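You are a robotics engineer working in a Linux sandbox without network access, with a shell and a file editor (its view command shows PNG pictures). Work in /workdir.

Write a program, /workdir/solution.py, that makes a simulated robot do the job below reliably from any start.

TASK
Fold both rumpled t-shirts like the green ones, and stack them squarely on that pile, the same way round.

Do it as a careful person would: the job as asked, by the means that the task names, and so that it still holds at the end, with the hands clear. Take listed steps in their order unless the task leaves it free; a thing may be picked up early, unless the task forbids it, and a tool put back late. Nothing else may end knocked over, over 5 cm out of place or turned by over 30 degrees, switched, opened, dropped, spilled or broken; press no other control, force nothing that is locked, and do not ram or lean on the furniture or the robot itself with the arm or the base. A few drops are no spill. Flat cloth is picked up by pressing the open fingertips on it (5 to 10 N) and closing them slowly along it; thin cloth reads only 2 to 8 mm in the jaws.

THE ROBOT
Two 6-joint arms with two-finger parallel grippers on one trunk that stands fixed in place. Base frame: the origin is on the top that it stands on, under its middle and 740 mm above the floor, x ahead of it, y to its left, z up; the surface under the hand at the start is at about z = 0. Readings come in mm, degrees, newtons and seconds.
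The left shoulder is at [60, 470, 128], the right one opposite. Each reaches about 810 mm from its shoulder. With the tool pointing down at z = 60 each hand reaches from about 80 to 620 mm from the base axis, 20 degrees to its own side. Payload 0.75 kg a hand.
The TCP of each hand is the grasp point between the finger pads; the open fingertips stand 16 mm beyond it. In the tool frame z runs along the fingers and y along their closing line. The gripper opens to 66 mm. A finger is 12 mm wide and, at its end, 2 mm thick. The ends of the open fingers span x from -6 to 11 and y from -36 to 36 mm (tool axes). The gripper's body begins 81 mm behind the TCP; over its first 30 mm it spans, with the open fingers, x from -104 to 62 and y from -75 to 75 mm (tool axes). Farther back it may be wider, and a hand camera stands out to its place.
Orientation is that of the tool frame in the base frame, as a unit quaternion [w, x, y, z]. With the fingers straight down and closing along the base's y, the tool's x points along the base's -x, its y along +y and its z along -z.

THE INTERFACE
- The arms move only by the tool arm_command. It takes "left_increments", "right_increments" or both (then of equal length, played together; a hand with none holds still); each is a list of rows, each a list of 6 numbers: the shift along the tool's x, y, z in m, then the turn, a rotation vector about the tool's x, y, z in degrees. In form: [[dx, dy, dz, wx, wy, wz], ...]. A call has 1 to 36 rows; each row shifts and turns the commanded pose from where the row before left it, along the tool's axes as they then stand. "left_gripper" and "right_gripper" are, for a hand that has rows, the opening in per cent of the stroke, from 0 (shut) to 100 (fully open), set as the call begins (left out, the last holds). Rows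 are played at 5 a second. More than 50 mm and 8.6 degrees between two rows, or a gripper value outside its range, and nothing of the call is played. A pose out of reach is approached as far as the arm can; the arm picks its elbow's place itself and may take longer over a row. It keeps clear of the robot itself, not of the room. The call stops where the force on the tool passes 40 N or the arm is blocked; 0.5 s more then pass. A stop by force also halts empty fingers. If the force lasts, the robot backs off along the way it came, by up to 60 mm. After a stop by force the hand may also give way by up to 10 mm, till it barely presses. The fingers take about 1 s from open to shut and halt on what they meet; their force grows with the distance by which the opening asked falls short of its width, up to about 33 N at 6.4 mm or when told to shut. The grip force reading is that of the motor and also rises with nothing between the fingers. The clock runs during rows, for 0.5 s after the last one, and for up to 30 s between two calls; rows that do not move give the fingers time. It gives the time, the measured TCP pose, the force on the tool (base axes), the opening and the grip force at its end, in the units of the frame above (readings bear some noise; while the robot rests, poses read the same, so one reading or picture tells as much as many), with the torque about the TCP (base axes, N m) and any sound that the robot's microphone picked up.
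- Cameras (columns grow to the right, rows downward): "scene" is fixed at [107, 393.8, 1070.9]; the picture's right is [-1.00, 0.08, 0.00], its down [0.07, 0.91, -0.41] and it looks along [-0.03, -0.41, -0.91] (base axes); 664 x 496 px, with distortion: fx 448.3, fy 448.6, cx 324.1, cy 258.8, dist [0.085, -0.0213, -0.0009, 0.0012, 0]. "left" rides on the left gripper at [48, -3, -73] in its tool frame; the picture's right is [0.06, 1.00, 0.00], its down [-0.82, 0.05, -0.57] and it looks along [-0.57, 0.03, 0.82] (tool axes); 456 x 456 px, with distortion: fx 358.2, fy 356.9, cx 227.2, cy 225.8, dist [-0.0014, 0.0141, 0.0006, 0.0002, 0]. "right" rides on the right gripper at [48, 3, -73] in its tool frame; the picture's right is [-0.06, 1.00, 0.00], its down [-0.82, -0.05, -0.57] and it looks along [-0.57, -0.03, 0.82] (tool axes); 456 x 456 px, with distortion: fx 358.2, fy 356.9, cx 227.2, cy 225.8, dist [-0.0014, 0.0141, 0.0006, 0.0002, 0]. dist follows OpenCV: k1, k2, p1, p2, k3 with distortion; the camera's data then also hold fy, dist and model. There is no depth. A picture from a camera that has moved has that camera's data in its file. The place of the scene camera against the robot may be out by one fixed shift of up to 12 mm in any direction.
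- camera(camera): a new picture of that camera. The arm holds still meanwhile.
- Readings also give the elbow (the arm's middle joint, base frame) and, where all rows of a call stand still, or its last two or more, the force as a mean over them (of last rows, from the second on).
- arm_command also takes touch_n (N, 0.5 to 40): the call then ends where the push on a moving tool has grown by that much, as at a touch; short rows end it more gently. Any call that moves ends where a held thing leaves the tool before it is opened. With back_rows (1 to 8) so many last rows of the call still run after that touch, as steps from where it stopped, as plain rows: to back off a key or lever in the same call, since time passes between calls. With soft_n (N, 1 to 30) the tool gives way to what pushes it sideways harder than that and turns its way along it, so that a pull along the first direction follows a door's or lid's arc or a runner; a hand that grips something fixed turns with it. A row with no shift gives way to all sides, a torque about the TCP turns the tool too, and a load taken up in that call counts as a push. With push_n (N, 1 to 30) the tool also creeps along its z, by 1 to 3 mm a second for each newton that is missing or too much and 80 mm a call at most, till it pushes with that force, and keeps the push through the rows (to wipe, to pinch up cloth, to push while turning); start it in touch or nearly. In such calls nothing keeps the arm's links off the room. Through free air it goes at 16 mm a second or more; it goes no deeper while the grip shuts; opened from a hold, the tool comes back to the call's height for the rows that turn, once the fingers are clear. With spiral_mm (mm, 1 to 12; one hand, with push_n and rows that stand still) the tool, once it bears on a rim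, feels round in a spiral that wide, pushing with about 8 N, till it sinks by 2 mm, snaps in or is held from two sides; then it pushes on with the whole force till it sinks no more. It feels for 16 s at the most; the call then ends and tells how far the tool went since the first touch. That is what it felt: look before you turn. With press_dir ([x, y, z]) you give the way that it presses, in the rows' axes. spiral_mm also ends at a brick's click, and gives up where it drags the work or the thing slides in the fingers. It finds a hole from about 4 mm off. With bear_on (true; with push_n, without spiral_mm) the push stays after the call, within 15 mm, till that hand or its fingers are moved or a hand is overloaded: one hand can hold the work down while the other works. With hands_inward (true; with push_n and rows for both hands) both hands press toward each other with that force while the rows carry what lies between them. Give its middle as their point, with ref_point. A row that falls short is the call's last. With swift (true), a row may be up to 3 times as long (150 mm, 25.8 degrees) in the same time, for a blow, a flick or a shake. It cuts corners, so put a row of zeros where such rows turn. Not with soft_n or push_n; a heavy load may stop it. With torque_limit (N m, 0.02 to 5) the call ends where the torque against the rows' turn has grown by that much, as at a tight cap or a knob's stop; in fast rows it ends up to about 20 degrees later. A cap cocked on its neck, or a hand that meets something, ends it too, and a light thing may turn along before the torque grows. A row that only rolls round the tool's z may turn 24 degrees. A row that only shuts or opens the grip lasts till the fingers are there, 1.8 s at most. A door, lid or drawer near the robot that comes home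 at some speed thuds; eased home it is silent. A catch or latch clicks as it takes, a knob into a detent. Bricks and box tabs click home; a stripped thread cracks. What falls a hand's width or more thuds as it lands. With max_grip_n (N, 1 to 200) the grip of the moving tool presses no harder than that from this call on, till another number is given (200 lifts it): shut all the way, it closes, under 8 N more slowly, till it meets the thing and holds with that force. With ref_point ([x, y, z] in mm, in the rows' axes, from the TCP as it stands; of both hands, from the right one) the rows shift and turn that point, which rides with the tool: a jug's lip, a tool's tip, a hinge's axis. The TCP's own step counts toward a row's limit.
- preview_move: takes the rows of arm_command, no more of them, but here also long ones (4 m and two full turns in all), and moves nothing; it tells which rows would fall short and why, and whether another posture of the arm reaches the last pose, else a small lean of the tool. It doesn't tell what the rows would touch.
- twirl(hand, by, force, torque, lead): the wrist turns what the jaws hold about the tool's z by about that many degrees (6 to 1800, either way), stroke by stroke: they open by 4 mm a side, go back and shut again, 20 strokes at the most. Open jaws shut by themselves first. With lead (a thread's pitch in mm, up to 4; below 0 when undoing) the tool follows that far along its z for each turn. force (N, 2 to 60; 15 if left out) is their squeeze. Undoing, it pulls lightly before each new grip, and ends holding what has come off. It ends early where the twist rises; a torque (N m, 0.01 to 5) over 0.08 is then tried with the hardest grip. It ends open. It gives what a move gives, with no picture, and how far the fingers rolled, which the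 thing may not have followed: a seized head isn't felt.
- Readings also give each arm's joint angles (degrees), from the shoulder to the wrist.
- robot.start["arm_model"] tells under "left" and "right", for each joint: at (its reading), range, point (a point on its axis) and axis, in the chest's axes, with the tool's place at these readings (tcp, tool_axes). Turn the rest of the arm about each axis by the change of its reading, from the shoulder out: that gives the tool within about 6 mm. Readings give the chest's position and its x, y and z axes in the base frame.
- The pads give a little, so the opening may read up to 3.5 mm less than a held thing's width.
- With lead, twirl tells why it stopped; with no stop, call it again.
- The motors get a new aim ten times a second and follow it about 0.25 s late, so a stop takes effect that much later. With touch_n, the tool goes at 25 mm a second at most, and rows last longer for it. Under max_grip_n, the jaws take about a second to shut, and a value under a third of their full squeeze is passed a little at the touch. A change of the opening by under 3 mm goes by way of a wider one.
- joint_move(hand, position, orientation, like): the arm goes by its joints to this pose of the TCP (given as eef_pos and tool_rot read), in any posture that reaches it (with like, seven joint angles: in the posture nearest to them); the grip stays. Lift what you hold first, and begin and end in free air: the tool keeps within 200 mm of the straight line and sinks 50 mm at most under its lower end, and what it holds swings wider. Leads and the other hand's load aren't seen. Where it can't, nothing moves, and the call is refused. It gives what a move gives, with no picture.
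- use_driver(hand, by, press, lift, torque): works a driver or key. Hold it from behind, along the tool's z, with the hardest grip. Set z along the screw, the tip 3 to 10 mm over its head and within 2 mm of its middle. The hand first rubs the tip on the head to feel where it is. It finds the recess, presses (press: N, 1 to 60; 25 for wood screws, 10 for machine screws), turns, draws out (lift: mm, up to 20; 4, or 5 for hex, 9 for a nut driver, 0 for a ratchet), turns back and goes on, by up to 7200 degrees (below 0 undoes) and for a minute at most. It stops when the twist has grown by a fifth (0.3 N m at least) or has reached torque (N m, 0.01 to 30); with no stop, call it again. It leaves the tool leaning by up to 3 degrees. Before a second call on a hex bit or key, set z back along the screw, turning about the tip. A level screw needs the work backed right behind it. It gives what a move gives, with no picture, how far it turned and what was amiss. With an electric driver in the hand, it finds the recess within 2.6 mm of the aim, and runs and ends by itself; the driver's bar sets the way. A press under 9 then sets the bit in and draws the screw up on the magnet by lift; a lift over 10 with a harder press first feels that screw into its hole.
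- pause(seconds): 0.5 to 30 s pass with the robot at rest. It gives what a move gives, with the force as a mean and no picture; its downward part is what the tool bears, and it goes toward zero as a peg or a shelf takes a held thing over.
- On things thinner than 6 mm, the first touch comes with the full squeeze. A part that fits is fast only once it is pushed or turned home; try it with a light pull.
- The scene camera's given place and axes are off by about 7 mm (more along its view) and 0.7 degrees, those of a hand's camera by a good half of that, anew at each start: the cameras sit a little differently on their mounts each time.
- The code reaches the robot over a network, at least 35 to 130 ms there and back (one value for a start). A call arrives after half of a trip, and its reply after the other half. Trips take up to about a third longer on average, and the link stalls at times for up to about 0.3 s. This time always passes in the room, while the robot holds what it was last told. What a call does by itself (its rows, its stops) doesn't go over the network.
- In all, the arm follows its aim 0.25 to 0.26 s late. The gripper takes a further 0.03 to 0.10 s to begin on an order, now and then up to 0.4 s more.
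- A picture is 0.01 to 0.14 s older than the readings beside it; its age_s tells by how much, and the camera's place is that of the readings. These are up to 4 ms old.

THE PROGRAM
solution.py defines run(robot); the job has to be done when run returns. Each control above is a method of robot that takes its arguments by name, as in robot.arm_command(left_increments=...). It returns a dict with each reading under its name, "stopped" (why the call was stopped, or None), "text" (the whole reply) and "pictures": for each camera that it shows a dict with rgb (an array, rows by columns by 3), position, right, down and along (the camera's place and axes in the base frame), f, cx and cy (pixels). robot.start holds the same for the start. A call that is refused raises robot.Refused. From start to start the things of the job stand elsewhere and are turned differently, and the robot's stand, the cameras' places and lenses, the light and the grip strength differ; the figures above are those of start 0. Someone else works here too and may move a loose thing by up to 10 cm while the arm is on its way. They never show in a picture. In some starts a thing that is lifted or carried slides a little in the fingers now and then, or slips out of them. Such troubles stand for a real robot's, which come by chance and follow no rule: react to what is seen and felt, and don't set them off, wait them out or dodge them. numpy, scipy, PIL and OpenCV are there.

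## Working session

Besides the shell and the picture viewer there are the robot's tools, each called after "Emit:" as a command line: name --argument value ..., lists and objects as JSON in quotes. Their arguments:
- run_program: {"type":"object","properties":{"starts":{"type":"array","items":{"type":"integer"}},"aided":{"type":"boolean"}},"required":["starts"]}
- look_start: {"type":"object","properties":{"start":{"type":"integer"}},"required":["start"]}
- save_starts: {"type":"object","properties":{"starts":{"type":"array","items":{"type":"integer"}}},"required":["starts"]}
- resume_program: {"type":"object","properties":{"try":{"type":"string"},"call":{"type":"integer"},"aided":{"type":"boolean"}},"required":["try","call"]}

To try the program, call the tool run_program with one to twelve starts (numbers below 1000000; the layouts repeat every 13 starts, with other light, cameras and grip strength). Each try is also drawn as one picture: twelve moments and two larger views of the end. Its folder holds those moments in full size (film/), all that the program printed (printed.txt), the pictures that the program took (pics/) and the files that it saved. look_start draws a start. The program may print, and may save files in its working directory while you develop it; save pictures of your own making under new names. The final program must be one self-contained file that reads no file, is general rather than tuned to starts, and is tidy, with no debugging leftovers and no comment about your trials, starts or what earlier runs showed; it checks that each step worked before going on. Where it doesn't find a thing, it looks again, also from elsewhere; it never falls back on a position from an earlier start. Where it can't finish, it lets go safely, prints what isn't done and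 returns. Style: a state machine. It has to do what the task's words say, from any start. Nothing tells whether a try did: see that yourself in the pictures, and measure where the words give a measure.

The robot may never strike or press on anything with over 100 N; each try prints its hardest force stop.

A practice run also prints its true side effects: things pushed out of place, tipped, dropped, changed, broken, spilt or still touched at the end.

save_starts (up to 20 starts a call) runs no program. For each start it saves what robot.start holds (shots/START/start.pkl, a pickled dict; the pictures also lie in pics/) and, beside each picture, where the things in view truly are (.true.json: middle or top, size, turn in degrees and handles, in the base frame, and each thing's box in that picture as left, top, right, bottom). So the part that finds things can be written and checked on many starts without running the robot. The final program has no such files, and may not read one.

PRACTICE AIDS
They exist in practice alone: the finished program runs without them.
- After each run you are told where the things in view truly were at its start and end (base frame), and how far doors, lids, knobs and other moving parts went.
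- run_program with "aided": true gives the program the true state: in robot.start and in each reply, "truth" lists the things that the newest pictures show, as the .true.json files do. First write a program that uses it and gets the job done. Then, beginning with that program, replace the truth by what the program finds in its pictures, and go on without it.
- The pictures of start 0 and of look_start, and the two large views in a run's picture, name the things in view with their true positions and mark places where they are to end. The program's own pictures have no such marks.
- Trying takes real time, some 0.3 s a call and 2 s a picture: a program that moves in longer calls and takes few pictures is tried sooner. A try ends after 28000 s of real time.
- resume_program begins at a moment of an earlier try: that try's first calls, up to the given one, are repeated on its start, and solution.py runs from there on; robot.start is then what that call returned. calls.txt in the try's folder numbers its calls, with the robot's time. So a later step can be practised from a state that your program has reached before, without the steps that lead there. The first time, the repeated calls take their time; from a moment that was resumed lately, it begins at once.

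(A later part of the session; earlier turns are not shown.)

```bash
cd /workdir && cat src/d_shape.py src/e_hands.py
```

```text
# ---------------------------------------------------------------- the shape of a t-shirt
# The pattern has x from the hem to the neck and y to the side, in mm.

HEM, ARMPIT, CUFF_LOW, CUFF_TOP = (0, 144), (232, 144), (226, 188), (306, 230)
SHOULDER, NECK, NAPE, CHEST = (349, 126), (385, 50), (373, 0), (268, 0)
PRINT_RADIUS = 40.0
HALF_PATTERN = np.array([HEM, ARMPIT, CUFF_LOW, CUFF_TOP, SHOULDER, NECK], float)
PATTERN = np.vstack([HALF_PATTERN, NAPE, HALF_PATTERN[::-1] * [1, -1]])
COARSE = 3


def both_sides(point):
    return np.array([point, point], float) * [[1, 1], [1, -1]]


def evenly(polygon, step):
    closed = np.vstack([polygon, polygon[:1]])
    along = np.r_[0, np.cumsum(np.linalg.norm(np.diff(closed, axis=0), axis=1))]
    at = np.linspace(0, along[-1], int(along[-1] / step), endpoint=False)
    return np.c_[np.interp(at, along, closed[:, 0]), np.interp(at, along, closed[:, 1])]


def filled(polygons, shape=MAP_XY.shape[:2], corner=MAP_CORNER, cell=CELL):
    mask = np.zeros(shape, np.uint8)
    for polygon in polygons:
        cv2.fillPoly(mask, [np.round((polygon - corner)[:, ::-1] / cell * 16).astype(np.int32)], 1, shift=4)
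    return mask > 0


class Lie:
    """How a shirt lies: the pattern, doubled over along one line.

    The values are the line's middle and heading on the table, the same in the pattern,
    and the share of its extent that the cloth keeps on either side of the line and along it.
    """

    RIM = evenly(PATTERN, 12.0)

    def __init__(self, values, score=0.0):
        self.values, self.score = np.array(values, float), score

    def from_line(self, points):
        return turned(np.asarray(points) - self.values[3:5], -self.values[5])

    def on_table(self, local):
        depth = np.abs(local[..., 1]) * np.where(local[..., 1] > 0, *self.values[6:8])
        kept = 1 - (1 - self.values[8]) * np.exp(-depth / 200)
        return self.values[:2] + turned(np.stack([local[..., 0] * kept, depth], axis=-1), self.values[2])

    def place(self, points):
        return self.on_table(self.from_line(points))

    def parts(self):
        local = self.from_line(self.RIM)
        return [self.on_table(local[side]) for side in (local[:, 1] > 0, local[:, 1] <= 0) if side.sum() > 2]


def climb(score, values, steps):
    """Raises the score by changing one value at a time."""
    best = score(values)
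    for scale in (1.0, 0.5, 0.25):
        for _ in range(6):
            before = best
            for step in np.vstack([np.diag(steps), -np.diag(steps)]) * scale:
                trial = score(values + step)
                if trial > best:
                    values, best = values + step, trial
            if best < before + 0.001:
                break
    return values, best


def find_lies(sight):
    """The ways of lying that explain the outline and the print best, the best first."""
    line = outline(sight.cloth)
    low, high = cell_of(line.min(axis=0) - 160), cell_of(line.max(axis=0) + 160)
    window = (slice(low[0], high[0], COARSE), slice(low[1], high[1], COARSE))
    cloth = sight.cloth[window]
    # Tips of cloth and notches between them tell the most.
    share = ndimage.gaussian_filter(cloth.astype(float), 25 / (COARSE * CELL))
    gain = np.where(cloth, 1 + 12 * (1 - share) ** 3, -(0.8 + 12 * share ** 3) * np.where(sight.free[window], 1, 0.3))
    gain /= gain[cloth].sum()
    printed = MAP_XY[sight.printed][::8]
    usual = np.array([0.93, 0.93, 0.88])

    def score(values):
        lie = Lie(values)
        total = gain[filled(lie.parts(), cloth.shape, MAP_XY[low[0], low[1]], COARSE * CELL)].sum()
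        if len(printed):
            beyond = np.linalg.norm(printed - lie.place(CHEST), axis=1) - PRINT_RADIUS
            total -= min(0.2, np.mean(np.maximum(beyond, 0) ** 2) / 110.0 ** 2)
        return total - 0.5 * np.sum((values[6:] - usual) ** 2) - 2 * np.sum(np.maximum(values[6:] - 1, 0))

    hull = cv2.approxPolyDP(cv2.convexHull(line.astype(np.float32)), 20, True)[:, 0]
    guesses = []
    for a, b in sorted(zip(hull, np.roll(hull, -1, axis=0)), key=lambda edge: -norm(edge[1] - edge[0]))[:2]:
        for angle in range(0, 181, 10):
            local = turned(Lie.RIM, -angle)
            options = []
            for level in np.arange(local[:, 1].min() + 3, local[:, 1].max() + 10, 20.0):
                cut = local[np.abs(local[:, 1] - level) < 16, 0]
                middle = turned([(cut.min() + cut.max()) / 2, level], angle)
                options.append(np.r_[(a + b) / 2, heading(b - a), middle, angle, usual])
            guesses.append(max(options, key=score))
    steps = [14, 14, 4, 14, 14, 5, 0.07, 0.07, 0.05]
    lies = [Lie(*climb(score, values, steps)) for values in sorted(guesses, key=score, reverse=True)[:24]]
    return sorted(lies, key=lambda lie: -lie.score)


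class Frame:
    """Axes on the table."""

    def __init__(self, origin, angle):
        self.origin, self.angle = np.asarray(origin, float), wrap(angle)
        self.ahead, self.aside = towards(angle), towards(angle + 90)

    def place(self, points):
        return self.origin + turned(points, self.angle)

    def local(self, points):
        return turned(np.asarray(points) - self.origin, -self.angle)


def fit_open(sight):
    """The frame in which the pattern lies best on the cloth, and the share by which the two overlap."""
    cloth = sight.cloth
    beyond = CELL * (ndimage.distance_transform_edt(~cloth) - ndimage.distance_transform_edt(cloth))
    weights = np.where(np.abs(Lie.RIM[:, 1]) > HEM[1] + 5, 0.3, 1.0)

    def misfit(values):
        cells = (Frame(values[:2], values[2]).place(Lie.RIM * values[3:]) - MAP_CORNER) / CELL
        return np.r_[weights * ndimage.map_coordinates(beyond, cells.T, order=1, mode="nearest"), 100 * (values[3:] - 1)]

    fits = []
    for angle in range(0, 360, 45):
        start = np.r_[MAP_XY[cloth].mean(axis=0) - 0.52 * NECK[0] * towards(angle), angle, 1, 1]
        values = optimize.least_squares(misfit, start, loss="soft_l1", f_scale=8, x_scale=[1, 1, 0.3, 0.005, 0.005],
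                                        bounds=([-np.inf] * 3 + [0.85, 0.85], [np.inf] * 3 + [1.1, 1.1])).x
        frame = Frame(values[:2], values[2])
        pattern = filled([frame.place(PATTERN)])
        fits.append((frame, area(pattern & cloth) / area(pattern | cloth)))
    return max(fits, key=lambda fit: fit[1])


class Block:
    """The rectangle that a folded shirt fills, with its length along about the given heading."""

    def __init__(self, mask, angle):
        line = outline(mask)

        def beyond(values):
            return np.max(np.abs(Frame(values[:2], values[2]).local(line)) - values[3:] / 2, axis=1)

        angle += wrap(cv2.minAreaRect(line.astype(np.float32))[2] - angle, 90.0)
        start = np.r_[MAP_XY[mask].mean(axis=0), angle, np.ptp(turned(line, -angle), axis=0) - 10]
        values = optimize.least_squares(beyond, start, loss="soft_l1", f_scale=3).x
        self.frame = Frame(values[:2], values[2])
        self.size = values[3:] + CELL
        self.sticks_out = float(beyond(values).max())
        self.full = area(mask & filled([self.corners()])) / np.prod(self.size)

    def corners(self):
        return self.frame.place(np.array([[1, 1], [-1, 1], [-1, -1], [1, -1]]) * self.size / 2)


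def edge_near(sight, xy, size=40.0):
    """The point of the outline that is nearest to a place, and the direction from there into the cloth."""
    line = outline(sight.cloth)
    point = line[np.argmin(np.linalg.norm(line - xy, axis=1))]
    points = MAP_XY[sight.cloth]
    return point, unit(points[np.linalg.norm(points - point, axis=1) < size].mean(axis=0) - point)


# ---------------------------------------------------------------- handling cloth

TRAVEL_HEIGHT = 125.0
PINCH_GAP, PINCH_PUSH = 40.0, 6.0


class Setback(Exception):
    """A step did not work, so the shirt has to be looked at anew."""


class Hands:
    """Looks for cloth, pinches it up, carries it and lets it go. Places are on the map unless they are poses."""

    def __init__(self, robot):
        self.arms = Arms(robot)
        self.eyes = Eyes(robot, self.arms)
        self.camera = np.array(robot.start["pictures"]["scene"]["position"], float)
        self.offset = {h: np.zeros(2) for h in HANDS}

    def rest(self, hand, watched, choice=0):
        """A pose beside the work in which the arm does not hide the watched places from the scene camera."""
        arms = self.arms
        rays = np.c_[watched, np.zeros(len(watched))] - self.camera
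        rays /= np.linalg.norm(rays, axis=1)[:, None]
        ranked = []
        for inward in (0, -20, 25, 50, 70):
            bearing = -SIDE[hand] * inward
            p = pose(arms.shoulder[hand][:2] + 320 * towards(bearing), 260 if inward < 0 else 200, bearing)
            if p[1] < 500:
                balls = arms.balls(hand, p)
                gaps = np.linalg.norm(np.cross((balls[:, :3] - self.camera)[:, None], rays), axis=2) - balls[:, 3:]
                ranked.append((np.mean(gaps.min(axis=0) < 15) + abs(inward) / 1000, p))
        return sorted(ranked, key=lambda r: r[0])[choice % len(ranked)][1]

    def park(self, watched, hands=HANDS, choice=0):
        arms = self.arms
        ways = {h: [arms.at_height(h, max(TRAVEL_HEIGHT, arms.aim[h][2])), self.rest(h, watched, choice)] for h in hands}
        if any(norm(way[-1] - arms.aim[h]) > 1 for h, way in ways.items()):
            arms.move(ways, swing=True, speed=420, swift=True)

    def holds(self, hand):
        return 0.8 < self.arms.opening(hand) < 25

    def carry(self, ways, holding=None, **options):
        """A move after which the hands must still hold their cloth."""
        touched = self.arms.move(ways, **options)
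        for hand in ways if holding is None else holding:
            if not self.holds(hand):
                raise Setback(f"the cloth slipped from the {hand} hand")
        return touched

    def held_at(self, hand):
        return self.arms.tips(hand)[:2] - self.offset[hand]

    def postures(self, grips, care, **limits):
        """The poses for these grips, each a place and the heading along which the jaws close, and their cost."""
        return self.arms.best_postures({h: self.arms.postures(h, self.eyes.for_arm(h, xy), closing, care, **limits)
                                        for h, (xy, closing) in grips.items()})

    def locate(self, hand, sight, colour, z):
        """Finds, with the hand's camera, how far its readings lie from the map here."""
        tips = self.arms.tips(hand)[:2]
        guess, doubt = self.eyes.offset(hand, tips)
        offset, agreement = match(self.eyes.view(hand).sight(colour, z), sight, tips, guess, doubt + 6)
        log('match', hand, tips, 'guess', guess, 'got', offset, agreement)
        if agreement > 0.88 and norm(offset - guess) < 3 * doubt + 15:
            self.eyes.learn(hand, tips, offset, 5.0)
            return offset
        return guess

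    def pinch(self, grips, sight, colour, care=1.0, thickness=4.0, hover=32.0, gap=PINCH_GAP, follow=None, **limits):
        """Presses the open fingertips on the cloth at each grip and closes them, moving by follow meanwhile."""
        arms = self.arms
        poses, _ = self.postures(grips, care, **limits)
        if not poses:
            raise Setback("the hands cannot get at the cloth")
        log('pinch', {h: np.round(p).tolist() for h, p in poses.items()}, arms.clearance(poses))
        ways = {}
        for h, p in poses.items():
            ways[h] = [arms.at_height(h, max(TRAVEL_HEIGHT, arms.aim[h][2])), pose(p, TRAVEL_HEIGHT, *p[3:]),
                       pose(p, hover + 45, *p[3:]), pose(p, hover + 15, *p[3:]), pose(p, hover, *p[3:])]
        arms.move(ways, swing=True, speed=380, swift=True, jaws={h: gap for h in grips})
        if self.eyes.view("scene").sight(colour, thickness).differs_from(sight):
            log('MOVED?')
        for h in grips:
            self.offset[h] = self.locate(h, sight, colour, thickness)
        for h, (xy, _) in grips.items():
            step = xy - self.held_at(h)
            ways[h] = [arms.shifted(h, step, -5), arms.shifted(h, step, thickness + 8 - arms.tips(h)[2])]
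        arms.move(ways, speed=120)
        misses = {h: xy - self.held_at(h) for h, (xy, _) in grips.items()}
        arms.move({h: arms.shifted(h, np.clip(miss, -6, 6)) for h, miss in misses.items()}, wait=3, push_n=PINCH_PUSH)
        for h in grips:
            log('contact', h, 'miss', grips[h][0] - self.held_at(h), 'z', arms.tips(h)[2], 'rematch', match(self.eyes.view(h).sight(colour, arms.tips(h)[2] + 2), sight, arms.tips(h)[:2], self.offset[h], 10.0)[0] - self.offset[h])
        shift = np.zeros(2) if follow is None else follow
        arms.move({h: arms.shifted(h, shift) for h in grips}, speed=12, jaws={h: 0 for h in grips}, push_n=PINCH_PUSH)
        for h in grips:
            fingers = arms.axes(h)[:, 2]
            crept = np.r_[fingers * (fingers @ (arms.tips(h) - arms.sent[h][:3]) + 1.5), 0, 0, 0]
            arms.sent[h], arms.aim[h] = arms.sent[h] + crept, arms.aim[h] + crept
            log('pinched', h, 'miss', grips[h][0] + shift - self.held_at(h), arms.tips(h)[2], arms.opening(h))
        for h in grips:
            if not self.holds(h):
                raise Setback(f"the {h} hand caught no cloth")

    def settle(self, hands):
        """Makes up for what the soft joints have left of the last move."""
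        arms = self.arms
        misses = {h: np.clip(arms.aim[h][:3] - arms.tips(h), -10, 10) for h in hands}
        if max(map(norm, misses.values())) > 3:
            self.carry({h: arms.shifted(h, miss, miss[2]) for h, miss in misses.items()})

    def arc(self, hand, end, rise=0.72):
        """Way points that turn the held cloth over like a page, up to the pose end."""
        start = self.arms.aim[hand]
        height = rise * norm(end[:2] - start[:2]) / 2
        return [start + (end - start) * share + [0, 0, height * lift, 0, 0, 0]
                for share, lift in ((0.04, 0.3), (0.15, 0.65), (0.35, 1), (0.65, 1), (0.87, 0.55), (1, 0))]

    def let_go(self, retreats, gap=30.0):
        """Opens the jaws and draws each hand off low in its direction, which brushes the pinched edge flat."""
        arms = self.arms
        steps = ((0, 0), (0, 0), (0, 0), (0.33, 0), (0.67, 0), (1, 2), (1.1, 25), (1.1, 65))
        arms.move({h: [arms.shifted(h, share * way, up) for share, up in steps] for h, way in retreats.items()},
                  jaws={h: gap for h in retreats})
```

```bash
cd /workdir && cat src/f_job.py
```

```text
# ---------------------------------------------------------------- the job

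MIDDLE = -58.0
NEAR_LIMIT, BEYOND_EDGE = 92.0, 545.0
WORK_AREA = np.array([[60, 190], [500, 190], [500, -330], [60, -330]], float)
FOLD_LOSS = 3.0


class Shirt:
    def __init__(self, colour, cloth):
        self.colour = colour
        self.last_seen = MAP_XY[cloth][::97]
        self.stage = "loose"
        self.frame = None


class Job:
    """The state machine: each state does one step and returns the next state."""

    def __init__(self, robot):
        self.robot = robot
        self.hands = Hands(robot)
        self.arms, self.eyes = self.hands.arms, self.hands.eyes
        self.waiting, self.stacked = [], []
        self.shirt = self.sight = self.pile = self.carrier = None
        self.setbacks = self.lays = 0

    # -------- looking

    def look(self, shirt, z=4.0):
        """The shirt as the scene camera sees it, with the arms moved about till they hide none of it."""
        best = None
        for choice in range(4):
            self.hands.park(shirt.last_seen, choice=choice)
            sight = self.eyes.view("scene").sight(shirt.colour, z).main_part()
            log('look', area(sight.cloth), sight.hidden_share())
            if best is None or sight.hidden_share() < best.hidden_share():
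                best = sight
            if best.hidden_share() < 0.12 + 0.06 * choice:
                break
        if best.hidden_share() > 0.9:
            raise Setback("a shirt is not to be seen")
        shirt.last_seen = MAP_XY[best.cloth][::97]
        return best

    def view_pile(self, centre):
        hand = self.carrier
        bearing = self.arms.bearing(hand, centre)
        above = pose(centre + [-15.0, 0.0], 305.0, 0.0, *(-15.0 * towards(-bearing)))
        self.arms.move({hand: [self.arms.at_height(hand, max(150.0, self.arms.aim[hand][2])), above]}, jaws={hand: STROKE})
        return self.eyes.view(hand)

    def survey(self):
        for choice in range(4):
            self.hands.park(evenly(WORK_AREA, 60.0), choice=choice)
            view = self.eyes.view("scene")
            for colour in find_colours(view):
                if all(abs(wrap(heading(colour) - heading(s.colour))) > 25 for s in self.waiting):
                    self.waiting.append(Shirt(colour, view.sight(colour, 20.0).main_part().cloth))
            green = view.sight(0.3 * towards(PILE_HUE), 30.0).main_part().cloth
            if len(self.waiting) >= 2 and area(green) > 2000:
                self.pile_seen = MAP_XY[green].mean(axis=0)
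                self.carrier = min(HANDS, key=lambda h: self.arms.radius(h, self.pile_seen))
                self.waiting = sorted(self.waiting[:2], key=lambda s: s.last_seen[:, 0].mean())
                return self.measure_pile
        raise Setback("the two shirts and the pile are not all to be seen")

    def measure_pile(self):
        """Sees the pile from above, feels its height, and places it exactly by a close look at its print."""
        arms, hand = self.arms, self.carrier
        green = 0.3 * towards(PILE_HUE)
        for _ in range(3):
            view = self.view_pile(self.pile_seen)
            sight = view.sight(green, 35.0).main_part()
            centre = MAP_XY[sight.cloth].mean(axis=0)
            if norm(centre - self.pile_seen) < 20:
                break
            self.pile_seen = centre
        spot = MAP_XY[sight.printed].mean(axis=0) - [20.0, 0.0]
        arms.move({hand: pose(spot, 95.0, 0.0)})
        arms.stay([hand], wait=24, push_n=3)
        self.top = arms.tips(hand)[2]
        arms.aim[hand] = arms.sent[hand] = pose(spot, self.top, 0.0)
        arms.move({hand: arms.shifted(hand, z=28.0)})
        near = self.eyes.view(hand).sight(green, self.top).printed
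        sight = view.sight(green, self.top).main_part()
        self.pile_offset = MAP_XY[ndimage.binary_fill_holes(near)].mean(axis=0) - MAP_XY[ndimage.binary_fill_holes(sight.printed)].mean(axis=0)
        cloth = view.sight(green, self.top - 12).main_part().cloth
        blocks = [Block(cloth, angle) for angle in (0, 90, 180, 270)]
        chest = MAP_XY[sight.printed].mean(axis=0)
        self.pile = max(blocks, key=lambda b: b.size[0] / 2 - b.frame.local(chest)[0])
        log('pile', self.pile.frame.origin, self.pile.frame.angle, self.pile.size, 'top', self.top, 'off', self.pile_offset, 'chest', self.pile.frame.local(chest))
        return self.next_shirt

    def next_shirt(self):
        if not self.waiting or len(self.stacked) >= LIMIT:
            return self.finish
        self.shirt = self.waiting.pop(0)
        return self.make_room

    def make_room(self):
        """Draws a shirt that waits its turn out of the work area."""
        for shirt in self.waiting:
            sight = self.look(shirt, 15.0)
            intruding = MAP_XY[sight.cloth & filled([WORK_AREA])]
            if len(intruding) * CELL ** 2 > 600:
                centre = MAP_XY[sight.cloth].mean(axis=0)
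                hand = "left" if centre[1] > MIDDLE else "right"
                self.hands.pinch({hand: (centre, 0.0)}, sight, shirt.colour, care=0.0, thickness=25.0, hover=80.0, gap=55.0)
                goal = np.array([360.0, centre[1] + SIDE[hand] * (np.ptp(intruding[:, 1]) + 30)]) + self.hands.offset[hand]
                yaw = self.arms.aim[hand][3]
                self.hands.carry({hand: [self.arms.at_height(hand, 55.0), pose(goal, 55.0, yaw), pose(goal, 35.0, yaw)]})
                self.hands.let_go({hand: np.zeros(2)}, gap=55.0)
                shirt.last_seen = shirt.last_seen + goal - centre
                return self.make_room
        return self.assess

    # -------- spreading a shirt out

    def assess(self):
        self.sight = sight = self.look(self.shirt)
        self.shirt.stage = "loose"
        if area(sight.cloth) < 0.42 * area(filled([PATTERN])):
            return self.unfurl
        frame, overlap = fit_open(sight)
        local = frame.local(MAP_XY[sight.cloth])
        widths = [np.ptp(local[np.abs(local[:, 0] - x) < 10, 1]) for x in (40, 120, 200)] if overlap > 0.7 else None
        log('open?', overlap, frame.origin, frame.angle, 'print', area(sight.printed), 'widths', np.array(widths or [0]), 'extent', local.min(0), local.max(0))
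        if self.lays >= 5:
            return self.finish
        self.shirt.frame = frame
        if overlap < 0.82 or np.ptp(local[:, 0]) < NECK[0] - 30:
            return self.open_out
        if area(sight.printed) > 500 or abs(wrap(frame.angle, 180.0)) > 20:
            return self.turn_over
        return self.fold_sleeves

    def unfurl(self):
        """Hangs the shirt from a tip, takes what hung lowest with the other hand, and lays it out between both."""
        arms, hands, colour = self.arms, self.hands, self.shirt.colour
        options = []
        for tip, inward, share in corners_of(self.sight):
            hand = min(HANDS, key=lambda h: arms.radius(h, tip))
            grip = {hand: (tip + 12 * inward, heading(inward) + 90)}
            cramped = max(0, 240 - arms.radius(hand, tip)) + max(0, abs(tip[1]) - 530) + max(0, 170 - norm(tip))
            options.append((share + hands.postures(grip, 0.2)[1] / 10000 + cramped / 200, hand, grip))
        _, hand, grip = min(options, key=lambda o: o[0])
        hands.pinch(grip, self.sight, colour, care=0.2, thickness=6.0, hover=55.0, gap=44.0)
        for turn in range(3):
            other = OTHER[hand]
            self.trail(hand)
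            sight = self.eyes.view("scene").sight(colour, 4.0).main_part()
            holder = self.eyes.for_map(hand, arms.tips(hand))
            tips = [c for c in corners_of(sight) if SIDE[hand] * (holder[1] - c[0][1]) > 100]
            if not tips:
                raise Setback("the shirt's far tip is not to be seen")
            tip, inward, _ = max(tips, key=lambda c: norm(c[0] - holder))
            hands.pinch({other: (tip + 14 * inward, heading(inward) + 90)}, sight, colour, care=0.2, gap=44.0)
            span = norm(arms.tips("left") - arms.tips("right"))
            log('span', span)
            if span > 385 - 60 * turn:
                break
            if turn < 2:
                hands.let_go({hand: np.zeros(2)}, gap=55.0)
            hand = other
        turn = 90 - heading(arms.tips("left") - arms.tips("right"))
        self.lay({h: arms.aim[h][3] + turn for h in HANDS}, span - 10, 300.0, 175.0, MIDDLE + 25, {h: np.zeros(2) for h in HANDS})
        return self.assess

    def trail(self, hand):
        """Lifts the shirt clear of the table and draws it out along it, so that its lowest tip lies farthest off."""
        arms, other = self.arms, OTHER[hand]
        high, low = {"left": ((300, -160), (145, 220)), "right": ((200, 100), (335, -285))}[hand]
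        twist = arms.aim[hand][3] - arms.bearing(hand, arms.aim[hand])
        away = self.hands.rest(other, evenly(WORK_AREA, 60.0))
        way = [arms.at_height(hand, 260.0), pose(high, 500.0, arms.bearing(hand, high) + twist, 70.0)]
        self.hands.carry({hand: way, other: [away, away]}, [hand], swing=True, speed=330, swift=True, wait=1)
        self.hands.carry({hand: pose(low, 120.0, arms.bearing(hand, low) + twist)})

    def lay(self, yaws, span, height, end, middle, retreats):
        """Stretches the shirt between the hands and draws it back over the table's edge, till they are at x = end."""
        arms, hands = self.arms, self.hands

        def abreast(x, y, z, width, lean=20.0):
            places = {h: self.eyes.for_arm(h, (x, y + SIDE[h] * width / 2)) for h in HANDS}
            return {h: pose(places[h], z, yaws[h], lean) for h in HANDS}

        def through(*stations):
            return {h: [station[h] for station in stations] for h in HANDS}

        centre = (arms.aim["left"][:2] + arms.aim["right"][:2]) / 2
        hands.carry(through({h: arms.at_height(h, max(110.0, arms.aim[h][2])) for h in HANDS},
                            abreast(max(centre[0], 300.0), MIDDLE - 20, height, span - 25)))
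        hands.carry({h: arms.shifted(h, (0, SIDE[h] * 35)) for h in HANDS}, touch_n=7, speed=25)
        width = norm(self.eyes.for_map("left", arms.tips("left")) - self.eyes.for_map("right", arms.tips("right")))
        log('stretched', span, width)
        self.eyes.view('scene')
        width -= 4
        hands.carry(through(abreast(BEYOND_EDGE, MIDDLE, height - 50, width), abreast(BEYOND_EDGE - 10, MIDDLE, 110.0, width),
                            abreast(end + 60, middle, 35.0, width, 12.0), abreast(end, middle, 12.0, width, 12.0)))
        hands.let_go(retreats)
        self.shirt.last_seen = evenly(WORK_AREA, 60.0)
        self.lays += 1

    def hold_and_lay(self, points, inward_heading, span, height, end):
        """Takes the shirt by two points of its edge, each with the direction into the cloth, and lays it out."""
        across_it = 90 * (START % 2) if inward_heading > 30 else 0
        choices = []
        for pair in (points, points[::-1]):
            grips = {h: (xy + (14 if across_it else 18) * inward, heading(inward) + across_it) for h, (xy, inward) in zip(HANDS, pair)}
            turn = wrap(heading(pair[0][0] - pair[1][0]) - 90)
            choices.append((self.hands.postures(grips, 0.7)[1] + 0.5 * turn ** 2, grips, pair))
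        _, grips, pair = min(choices, key=lambda c: c[0])
        self.hands.pinch(grips, self.sight, self.shirt.colour, care=0.7)
        line = self.arms.tips("left")[:2] - self.arms.tips("right")[:2]
        yaws = {}
        for h, (_, inward) in zip(HANDS, pair):
            relative = wrap(heading(inward) - heading(-SIDE[h] * line))
            wanted = -SIDE[h] * 90 + np.sign(relative) * (90 - inward_heading)
            yaws[h] = self.arms.aim[h][3] + wrap(wanted - heading(inward))
        log('yaws', yaws)
        self.lay(yaws, span, height, end, MIDDLE, {h: -22 * towards(-SIDE[h] * inward_heading) for h in HANDS})

    def open_out(self):
        """Lays a doubled shirt out again, by its hem if both corners show, or else by what brings them to light."""
        lie = find_lies(self.sight)[0]
        corners = corners_of(self.sight)

        def showing(point):
            near = [c for c in corners if norm(c[0] - lie.place(point)) < 50]
            return min(near, key=lambda c: norm(c[0] - lie.place(point)) + 150 * c[2])[:2] if near else None

        hems, cuffs = [showing(p) for p in both_sides(HEM)], [showing(p) for p in both_sides(CUFF_TOP)]
        log('lie', lie.score, lie.values, 'hems', lie.place(both_sides(HEM)), [h and h[0].tolist() for h in hems], [h and h[0].tolist() for h in cuffs])
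        holds = [(hems, 45, 2 * HEM[1] - 45, 410.0, NEAR_LIMIT + 20), (cuffs, 70, 2 * CUFF_TOP[1] - 70, 340.0, 150.0),
                 ([hems[0], cuffs[0]], 45, 270.0, 400.0, 130.0), ([hems[1], cuffs[1]], 45, 270.0, 400.0, 130.0)]
        for points, *how in holds:
            if lie.score > 0.65 and all(points) and norm(points[0][0] - points[1][0]) > 110:
                self.hold_and_lay(points, *how)
                return self.assess
        return self.unfurl

    def turn_over(self):
        """Takes the open shirt by its far end and lays it out with its other face up."""
        frame = self.shirt.frame
        if frame.ahead[0] > 0:
            points = [edge_near(self.sight, xy) for xy in frame.place(both_sides(SHOULDER))]
            self.hold_and_lay(points, 25, 2 * SHOULDER[1] - 35, 390.0, NEAR_LIMIT + 50)
        else:
            points = [edge_near(self.sight, xy) for xy in frame.place(both_sides(np.add(HEM, (-30, 30))))]
            self.hold_and_lay(points, 45, 2 * HEM[1] - 45, 410.0, NEAR_LIMIT + 20)
        return self.assess

    # -------- folding

    def fold_in(self, spots):
        """Pinches both sides of the shirt and turns one after the other over onto its back."""
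        arms, hands, frame = self.arms, self.hands, self.shirt.frame
        spots = dict(zip(HANDS, sorted(spots, key=lambda xy: -xy[1])))
        hands.pinch({h: (xy, frame.angle + 90) for h, xy in spots.items()}, self.sight, self.shirt.colour, care=3.0)
        for hand in HANDS:
            other = OTHER[hand]
            along, aside = frame.local(hands.held_at(hand))
            crease = np.sign(aside) * (self.pile.size[1] / 2 - 3 + FOLD_LOSS)
            end = pose(frame.place((along, 2 * crease - aside)) + hands.offset[hand], 13.0, *arms.aim[hand][3:])
            ways = {hand: hands.arc(hand, end)}
            if hand == HANDS[0]:
                ways[other] = np.linspace(arms.aim[other], arms.aim[other] + [0, 0, 4, 0, 15, 0], 7)[1:]
            hands.carry(ways, speed=150)
            hands.settle([hand])
            log('folded', hand, along, aside, frame.local(hands.held_at(hand)))
            self.eyes.view('scene')
            hands.let_go({hand: -18 * np.sign(aside) * frame.aside})
            hands.park(self.shirt.last_seen, [hand])

    def fold_sleeves(self):
        frame = self.shirt.frame
        local = frame.local(MAP_XY[morph(self.sight.cloth, cv2.MORPH_ERODE, 16)])
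        self.fold_in([frame.place(local[np.argmax(side * local[:, 1] - 0.4 * np.abs(local[:, 0] - 280))]) for side in (1, -1)])
        return self.fold_sides

    def fold_sides(self):
        self.sight = self.look(self.shirt)
        frame = self.shirt.frame
        local = frame.local(MAP_XY[self.sight.cloth])
        band = local[np.abs(local[:, 0] - 45) < 6, 1]
        log('band', band.min(), band.max(), local.min(0), local.max(0))
        self.fold_in([frame.place((45, band.max() - 15)), frame.place((45, band.min() + 15))])
        return self.fold_in_half

    def fold_in_half(self):
        arms, hands = self.arms, self.hands
        self.sight = self.look(self.shirt, 8.0)
        strip = Block(self.sight.cloth, self.shirt.frame.angle)
        log('strip', strip.frame.origin, strip.frame.angle, strip.size, strip.sticks_out, strip.full)
        self.chest_up = START // 2 % 2 == 0
        frame = Frame(strip.frame.origin, strip.frame.angle + (0 if self.chest_up else 180))
        local = frame.local(MAP_XY[self.sight.cloth])
        crease = (np.percentile(local[:, 0], 0.3) + np.percentile(local[:, 0], 99.7)) / 2
        grips = {}
        for hand in HANDS:
            aside = SIDE[hand] * np.sign(frame.aside[1]) * (strip.size[1] / 2 - 24)
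            end = local[np.abs(local[:, 1] - aside) < 5, 0].max()
            grips[hand] = (frame.place((end - 17, aside)), frame.angle)
        hands.pinch(grips, self.sight, self.shirt.colour, care=1.5, thickness=8.0, follow=-16 * frame.ahead)
        ends = {}
        for hand in HANDS:
            along, aside = frame.local(hands.held_at(hand))
            ends[hand] = frame.place((2 * (crease + FOLD_LOSS) - along, aside)) + hands.offset[hand]
        twists = {h: arms.aim[h][3] - arms.bearing(h, ends[h]) + np.array([-30, 30]) for h in HANDS}
        poses, _ = arms.best_postures({h: arms.postures(h, ends[h], frame.angle, 1.5, twists[h]) for h in HANDS})
        if not poses:
            raise Setback("the hands have no room to fold the shirt in half")
        ways = {h: hands.arc(h, poses[h]) for h in HANDS}
        log('half', [arms.clearance({h: arms.within_reach(h, ways[h][k]) for h in HANDS}) for k in range(6)], [arms.forearm_roll(h, ways[h][-1]) for h in HANDS])
        hands.carry(ways, speed=170)
        hands.settle(HANDS)
        self.eyes.view('scene')
        hands.let_go({h: -18 * frame.ahead for h in HANDS})
        self.shirt.frame = Frame(frame.origin, frame.angle + 180)
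        return self.stack

    # -------- stacking

    def stack(self):
        arms, hands, hand = self.arms, self.hands, self.carrier
        self.sight = self.look(self.shirt, 12.0)
        packet = Block(self.sight.cloth, self.shirt.frame.angle)
        log('packet', packet.frame.origin, packet.frame.angle, packet.size, packet.sticks_out, packet.full)
        flip = 0 if START // 4 % 3 != 1 else 180
        frame = Frame(packet.frame.origin, packet.frame.angle + flip)
        goal = Frame(self.pile.frame.origin + self.pile_offset, self.pile.frame.angle + flip)
        local = frame.local(MAP_XY[self.sight.cloth])
        spot = frame.place((local[np.abs(local[:, 1]) < 8, 0].max() - 19, 0))
        turn = wrap(goal.angle - frame.angle + (0 if self.chest_up else 180) - 90) + 90
        swing = turn + arms.bearing(hand, spot) - arms.bearing(hand, goal.place((90, 0)))
        twists = (max(-150, -165 - swing), min(150, 165 - swing))
        hands.pinch({hand: (spot, frame.angle)}, self.sight, self.shirt.colour, care=5.0, thickness=12.0, hover=42.0, gap=46.0,
                    follow=-18 * frame.ahead, twists=twists)
        along, aside = frame.local(hands.held_at(hand))
        drop = along + packet.size[0] / 2
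        top = self.top + 18 * len(self.stacked)
        start = arms.aim[hand]
        yaw = start[3] + turn
        hands.carry({hand: [arms.shifted(hand, -0.25 * drop * frame.ahead, 0.55 * drop),
                            pose(start[:2] - 0.7 * drop * frame.ahead, top + drop + 35, start[3])]}, speed=150)
        self.eyes.view('scene')
        hands.carry({hand: pose(goal.place((along - drop - 20, aside)), top + drop + 30, yaw)}, speed=170, wait=2)
        self.eyes.view('scene')
        hands.carry({hand: [pose(goal.place((along - back * drop, aside)), top + up, yaw)
                            for back, up in ((0.7, 0.82 * drop), (0.3, 0.45 * drop), (0.0, 16.0))]}, speed=100)
        hands.settle([hand])
        self.eyes.view('scene'); self.eyes.view(hand)
        hands.let_go({hand: 25 * goal.ahead}, gap=40.0)
        return self.check_stack

    def check_stack(self):
        view = self.view_pile(self.pile_seen)
        block = Block(view.sight(self.shirt.colour, self.top + 18 * len(self.stacked) + 8).main_part().cloth, self.pile.frame.angle)
        log('stacked', self.pile.frame.local(block.frame.origin), wrap(block.frame.angle - self.pile.frame.angle), block.size, block.sticks_out, block.full)
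        self.stacked.append(self.shirt)
        return self.next_shirt

    # -------- ending

    def recover(self, why):
        log('SETBACK', repr(why))
        self.eyes.view('scene')
        self.setbacks += 1
        self.arms.stay(HANDS, jaws={h: STROKE for h in HANDS})
        return self.finish if self.setbacks > 2 or self.shirt is None else self.assess

    def finish(self):
        self.hands.park(np.vstack([evenly(WORK_AREA, 100.0), evenly(self.pile.corners(), 30.0)]))
        self.eyes.view('scene')
        return None


def run(robot):
    robot = Spy(robot)
    job = Job(robot)
    state = job.survey
    while state:
        log('STATE', state.__name__)
        try:
            state = state()
        except (Blocked, Setback, robot.Refused) as why:
            state = job.recover(why)
        if robot.last['clock'] > MAXCLOCK and state and state != job.finish:
            state = job.finish
```

```bash
cd /workdir && cat src/dbg.py tools/mk.sh tools/mock.py tools/seq.py tools/raw.py tools/lib.py tools/states.py
```

```text
import os, time, pickle, json
START = int(os.getcwd().split('start')[-1].split('_')[0]) if 'start' in os.getcwd() else -1
_T0 = time.time()
def log(*a):
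    with open('log.txt', 'a') as f:
        print(f'[{time.time()-_T0:5.0f}]', *[np.round(x, 1).tolist() if isinstance(x, np.ndarray) else (round(float(x), 2) if isinstance(x, (float, np.floating)) else x) for x in a], file=f)
class Spy:
    def __init__(s, r):
        s._r = r; s.start = r.start; s.Refused = r.Refused; s.n = 0; s.truth = r.start.get('truth'); s.last = r.start
        os.makedirs('rec', exist_ok=True)
        pickle.dump(r.start, open('rec/000_start.pkl', 'wb'))
    def th(s, name):
        for t in s.truth or []:
            if t['name'].startswith(name): return t
    def __getattr__(s, name):
        def f(**kw):
            r = getattr(s._r, name)(**kw); s.n += 1; s.last = {**s.last, **r}
            if r.get('truth'): s.truth = r['truth']
            if name == 'camera':
                pickle.dump(s.last, open(f"rec/{s.n:03d}_{kw['camera']}.pkl", 'wb'))
                log(f"   #{s.n} pic {kw['camera']}")
            else:
                o = {k: v for k, v in kw.items() if 'incr' not in k}
                for h in HANDS:
                    if h + '_increments' in kw:
                        log(f"   #{s.n} t={r['clock']:.1f} {h[0]} n={len(kw[h+'_increments'])} p={r[h+'_eef_pos']} F={r[h+'_contact_force']} o={r[h+'_opening']} ff={r[h+'_finger_force']}", ' '.join(f'{k}={v if not isinstance(v,float) else round(v)}' for k, v in o.items()), ('STOP ' + r['stopped'][:110]) if r['stopped'] else '')
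                ex = [l for l in r['text'].split('\n') if not l.startswith(('left_', 'right_', 'chest', 'clock', 'left joints', 'right joints', 'stopped'))]
                if ex: log('      text:', ' | '.join(ex)[:300])
            return r
        return f
def guard(f):
    def g(robot):
        import traceback
        try: f(robot)
        except Exception: log('CRASH', traceback.format_exc()); print('CRASH', traceback.format_exc()[-200:])
    return g
cd /workdir; cat src/a_head.py src/b_arms.py src/c_vision.py src/d_shape.py src/dbg.py src/e_hands.py src/f_job.py > solution.py; echo "$1" >> solution.py; echo 'run=guard(run)' >> solution.py
import sys,os,pickle,runpy,json,glob,time,numpy as np,cv2
sys.path.insert(0,'/workdir/tools')
from geo import project
from scipy.spatial.transform import Rotation as R
class Robot:
    class Refused(Exception): pass
    def __init__(s,st):
        s.start=pickle.load(open(f'/workdir/shots/{st}/start.pkl','rb'))
        s.start['truth']=json.load(open(f'/workdir/shots/{st}/pics/000_scene.true.json'))['things']
        s.s=dict(s.start);s.rel={};s.scene=s.start['pictures']['scene']
        for h in('left','right'):
            p,M=s.pose(h);c=s.start['pictures'][h]
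            s.rel[h]={k:M.T@(c[k]-(p if k=='position' else 0)) for k in('position','right','down','along')}
    def load(s,f): s.scene=pickle.load(open(f,'rb'))['pictures']['scene']
    def draw(s,poly,colour=(75,120,150)):
        s.scene=dict(s.scene);im=s.scene['rgb'].copy()
        def px(q): q=np.array(q,float);return project(s.scene,np.c_[q,np.full(len(q),4)]).round().astype(np.int32)
        u,v=px([[100,-250]])[0];g=im[v,u].astype(float)
        cv2.fillPoly(im,[px([[70,190],[530,190],[530,-340],[70,-340]])],g.tolist());cv2.fillPoly(im,[px(poly)],(g*colour/160).tolist());s.scene['rgb']=im
    def ground(s,p): return 41 if 240<p[0]<460 and 195<p[1]<390 else 3
    def pose(s,h):
        q=s.s[h+'_tool_rot'];return np.array(s.s[h+'_eef_pos']),R.from_quat([*q[1:],q[0]]).as_matrix()
    def arm_command(s,**k):
        json.dumps(k);s.s=dict(s.s);m=3 if k.get('swift') else 1
        ls={len(k[a]) for a in k if 'incr' in a};assert len(ls)==1 and 1<=max(ls)<=36
        s.s['stopped']=None
        for h in('left','right'):
            if h+'_increments' not in k: continue
            p,M=s.pose(h)
            for i,r in enumerate(k[h+'_increments']):
                assert np.linalg.norm(r[:3])<=.05*m and np.linalg.norm(r[3:])<=8.6*m
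                p=p+M@r[:3]*1000;M=M@R.from_rotvec(r[3:],degrees=True).as_matrix()
                if 'touch_n' in k and i>=2: s.s['stopped']='the force on the tool changed by as much as was asked';break
            if 'push_n' in k:
                t=p+M@[2,0,16];p=p+M[:,2]*(s.ground(t)-t[2])/M[2,2]
            q=R.from_matrix(M).as_quat();s.s[h+'_eef_pos']=p.round(1).tolist();s.s[h+'_tool_rot']=[q[3],*q[:3]]
            if h+'_gripper' in k: s.s[h+'_opening']=max(3,k[h+'_gripper']*.66)
        s.s['clock']+=max(ls)*.2+.6
        return {**s.s,'pictures':{},'text':''}
    def pause(s,seconds):
        s.s['clock']+=seconds;return s.s
    def camera(s,camera):
        c=dict(s.scene)
        if camera!='scene':
            c=dict(s.start['pictures'][camera]);p,M=s.pose(camera)
            for k,v in s.rel[camera].items(): c[k]=M@v+(p if k=='position' else 0)
            v,u=np.mgrid[:c['rgb'].shape[0],:c['rgb'].shape[1]]
            d=((u-c['cx'])/c['f'])[...,None]*c['right']+((v-c['cy'])/c['f'])[...,None]*c['down']+c['along']
            P=c['position']+d*((s.ground(p)-c['position'][2])/np.minimum(d[...,2],-.01))[...,None]
            uv=project(s.scene,P).astype(np.float32);c['rgb']=cv2.remap(s.scene['rgb'],uv[...,0],uv[...,1],cv2.INTER_LINEAR)
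        return {'pictures':{camera:c},'truth':s.start['truth'],'text':'','stopped':None}
def setup(st,as_start=None):
    d=f'/tmp/mock_start{as_start or st}';os.system(f'rm -rf {d}');os.makedirs(d);os.chdir(d)
    G={};exec(compile(open('/workdir/solution.py').read(),'/workdir/solution.py','exec'),G);r=Robot(st);J=G['Job'](G['Spy'](r))
    A=J.arms;plan=A.plan
    def checked(ways,speed,swing):
        rows=plan(ways,speed,swing);n=len(next(iter(rows.values())))
        c=min(A.clearance({h:rows[h][i] if h in rows else A.sent[h] for h in G['HANDS']}) for i in range(n))
        st=max(A.strain(h,p,[p[4]])[0] for h in rows for p in rows[h]);tw=max(abs(p[3]-A.bearing(h,p)) for h in rows for p in rows[h])
        ro=max(A.forearm_roll(h,p)*(abs(p[5])>2) for h in rows for p in rows[h])
        if c<8 or st>0 or tw>165 or ro>65: print('   WARN clear %.0f strain %.0f twist %.0f roll %.0f'%(c,st,tw,ro),{h:np.round(rows[h][-1]).tolist() for h in rows})
        return rows
    A.plan=checked
    def go(name):
        t=time.time();c=r.s['clock']
        try: nx=getattr(J,name)();nx=nx and nx.__name__
        except G['Setback'] as e: nx='SETBACK '+str(e)
        print(name,'->',nx,'sim %.0f cpu %.1f'%(r.s['clock']-c,time.time()-t))
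    return G,r,J,go
# scene pictures that precede log lines matching a pattern; one row per start
exec(open('/workdir/tools/lib.py').read())
import re
run,pat=sys.argv[1],sys.argv[2];kw=eval('dict('+(sys.argv[3] if len(sys.argv)>3 else '')+')')
only=kw.pop('only',None);cols=kw.pop('cols',6);rows=kw.pop('rows',True);sl=kw.pop('sl',slice(None));ims=[];lab=[]
kw={**dict(res=2.0,x0=30,x1=530,y0=-360,y1=230),**kw}
for d in rundirs(run):
    st=int(d.split('start')[-1].split('_')[0])
    if only and st not in only: continue
    last=None;got=[]
    for l in open(d+'/log.txt'):
        m=re.search(r'#(\d+) pic scene',l)
        if m: last=int(m.group(1))
        if re.search(pat,l) and last and last not in got: got.append(last)
    got=got[sl]
    if rows: got=got[:cols]
    for n in got:
        r=pickle.load(open(f'{d}/rec/{n:03d}_scene.pkl','rb'));c=Canvas(r['pictures']['scene'],**kw);ims.append(c.im);lab.append(f'    s{st} #{n}')
    while rows and got and len(ims)%cols: ims.append(ims[-1]*0);lab.append('')
mont(ims,'/workdir/pics/m1.png',cols,1,lab)
# raw.py out cols size run_start:n,n,... ; scene pictures are cropped round the given 3-D point (env C) with half size R
exec(open('/workdir/tools/lib.py').read())
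cols,size=int(sys.argv[1]),int(sys.argv[2]);C=np.array(eval(os.environ.get('C','300,120,80')),float);R=float(os.environ.get('R',330));ims=[];lab=[]
for a in sys.argv[3:]:
    d,ns=a.split(':');run,st=d.split('_')
    for n in ns.split(','):
        f=glob.glob(f'/workdir/runs/{run}_start{st}*/rec/{int(n):03d}_*.pkl');f=[x for x in f if x.split('start')[1].split('/')[0].split('_')[0]==st][0];cam=f.split('_')[-1][:-4];p=pickle.load(open(f,'rb'))['pictures'][cam];im=p['rgb'][:,:,::-1].copy()
        if cam=='scene':
            c=project(p,C);r=int(R*p['f']/((C-p['position'])@p['along']));im=cv2.getRectSubPix(im,(2*r,2*r),(float(c[0]),float(c[1])))
        ims.append(cv2.resize(im,(size,size),interpolation=cv2.INTER_CUBIC));lab.append(f's{st} #{n}')
mont(ims,'/workdir/pics/m1.png',cols,1,lab)
import sys,glob,pickle,time,os
sys.path.insert(0,'/workdir/tools')
from geo import *
from mont import mont
for f in ['a_head','b_arms','c_vision','d_shape']: exec(open(f'/workdir/src/{f}.py').read())
class Canvas:
    def __init__(s,p,res=1.5,x0=0,x1=540,y0=-420,y1=250,z=4):
        s.im=topview(p,z,x0,x1,y0,y1,res);s.a=(res,x1,y1)
    def px(s,q):
        res,x1,y1=s.a;q=np.asarray(q,float);return np.round(np.stack([(y1-q[...,1])/res,(x1-q[...,0])/res],-1)).astype(np.int32)
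    def poly(s,q,c,closed=True): cv2.polylines(s.im,[s.px(q)],closed,c,1,cv2.LINE_AA)
    def dot(s,q,c,r=3,t=-1): cv2.circle(s.im,tuple(int(v) for v in s.px(q[:2])),r,c,t)
def rundirs(run): return sorted(glob.glob(f'/workdir/runs/{run}_*'),key=lambda d:int(d.split('start')[-1].split('_')[0]))
import sys,glob,re
for d in sorted(glob.glob(f'/workdir/runs/{sys.argv[1]}_*'),key=lambda d:int(d.split('start')[-1].split('_')[0])):
    out=[];n=0
    for l in open(d+'/log.txt'):
        m=re.search(r'#(\d+) ',l)
        if m: n=int(m.group(1))
        if 'STATE' in l:
            s=l.split()[-1]
            if s not in('survey','measure_pile','next_shirt','assess'): out.append(f'{s}@{n}')
        if 'SETBACK' in l or 'CRASH' in l: out.append('!'+l[16:110].strip())
        if 'MOVED' in l: out.append('M?')
    print(d.split('_',1)[-1],l[:7],' '.join(out))
```

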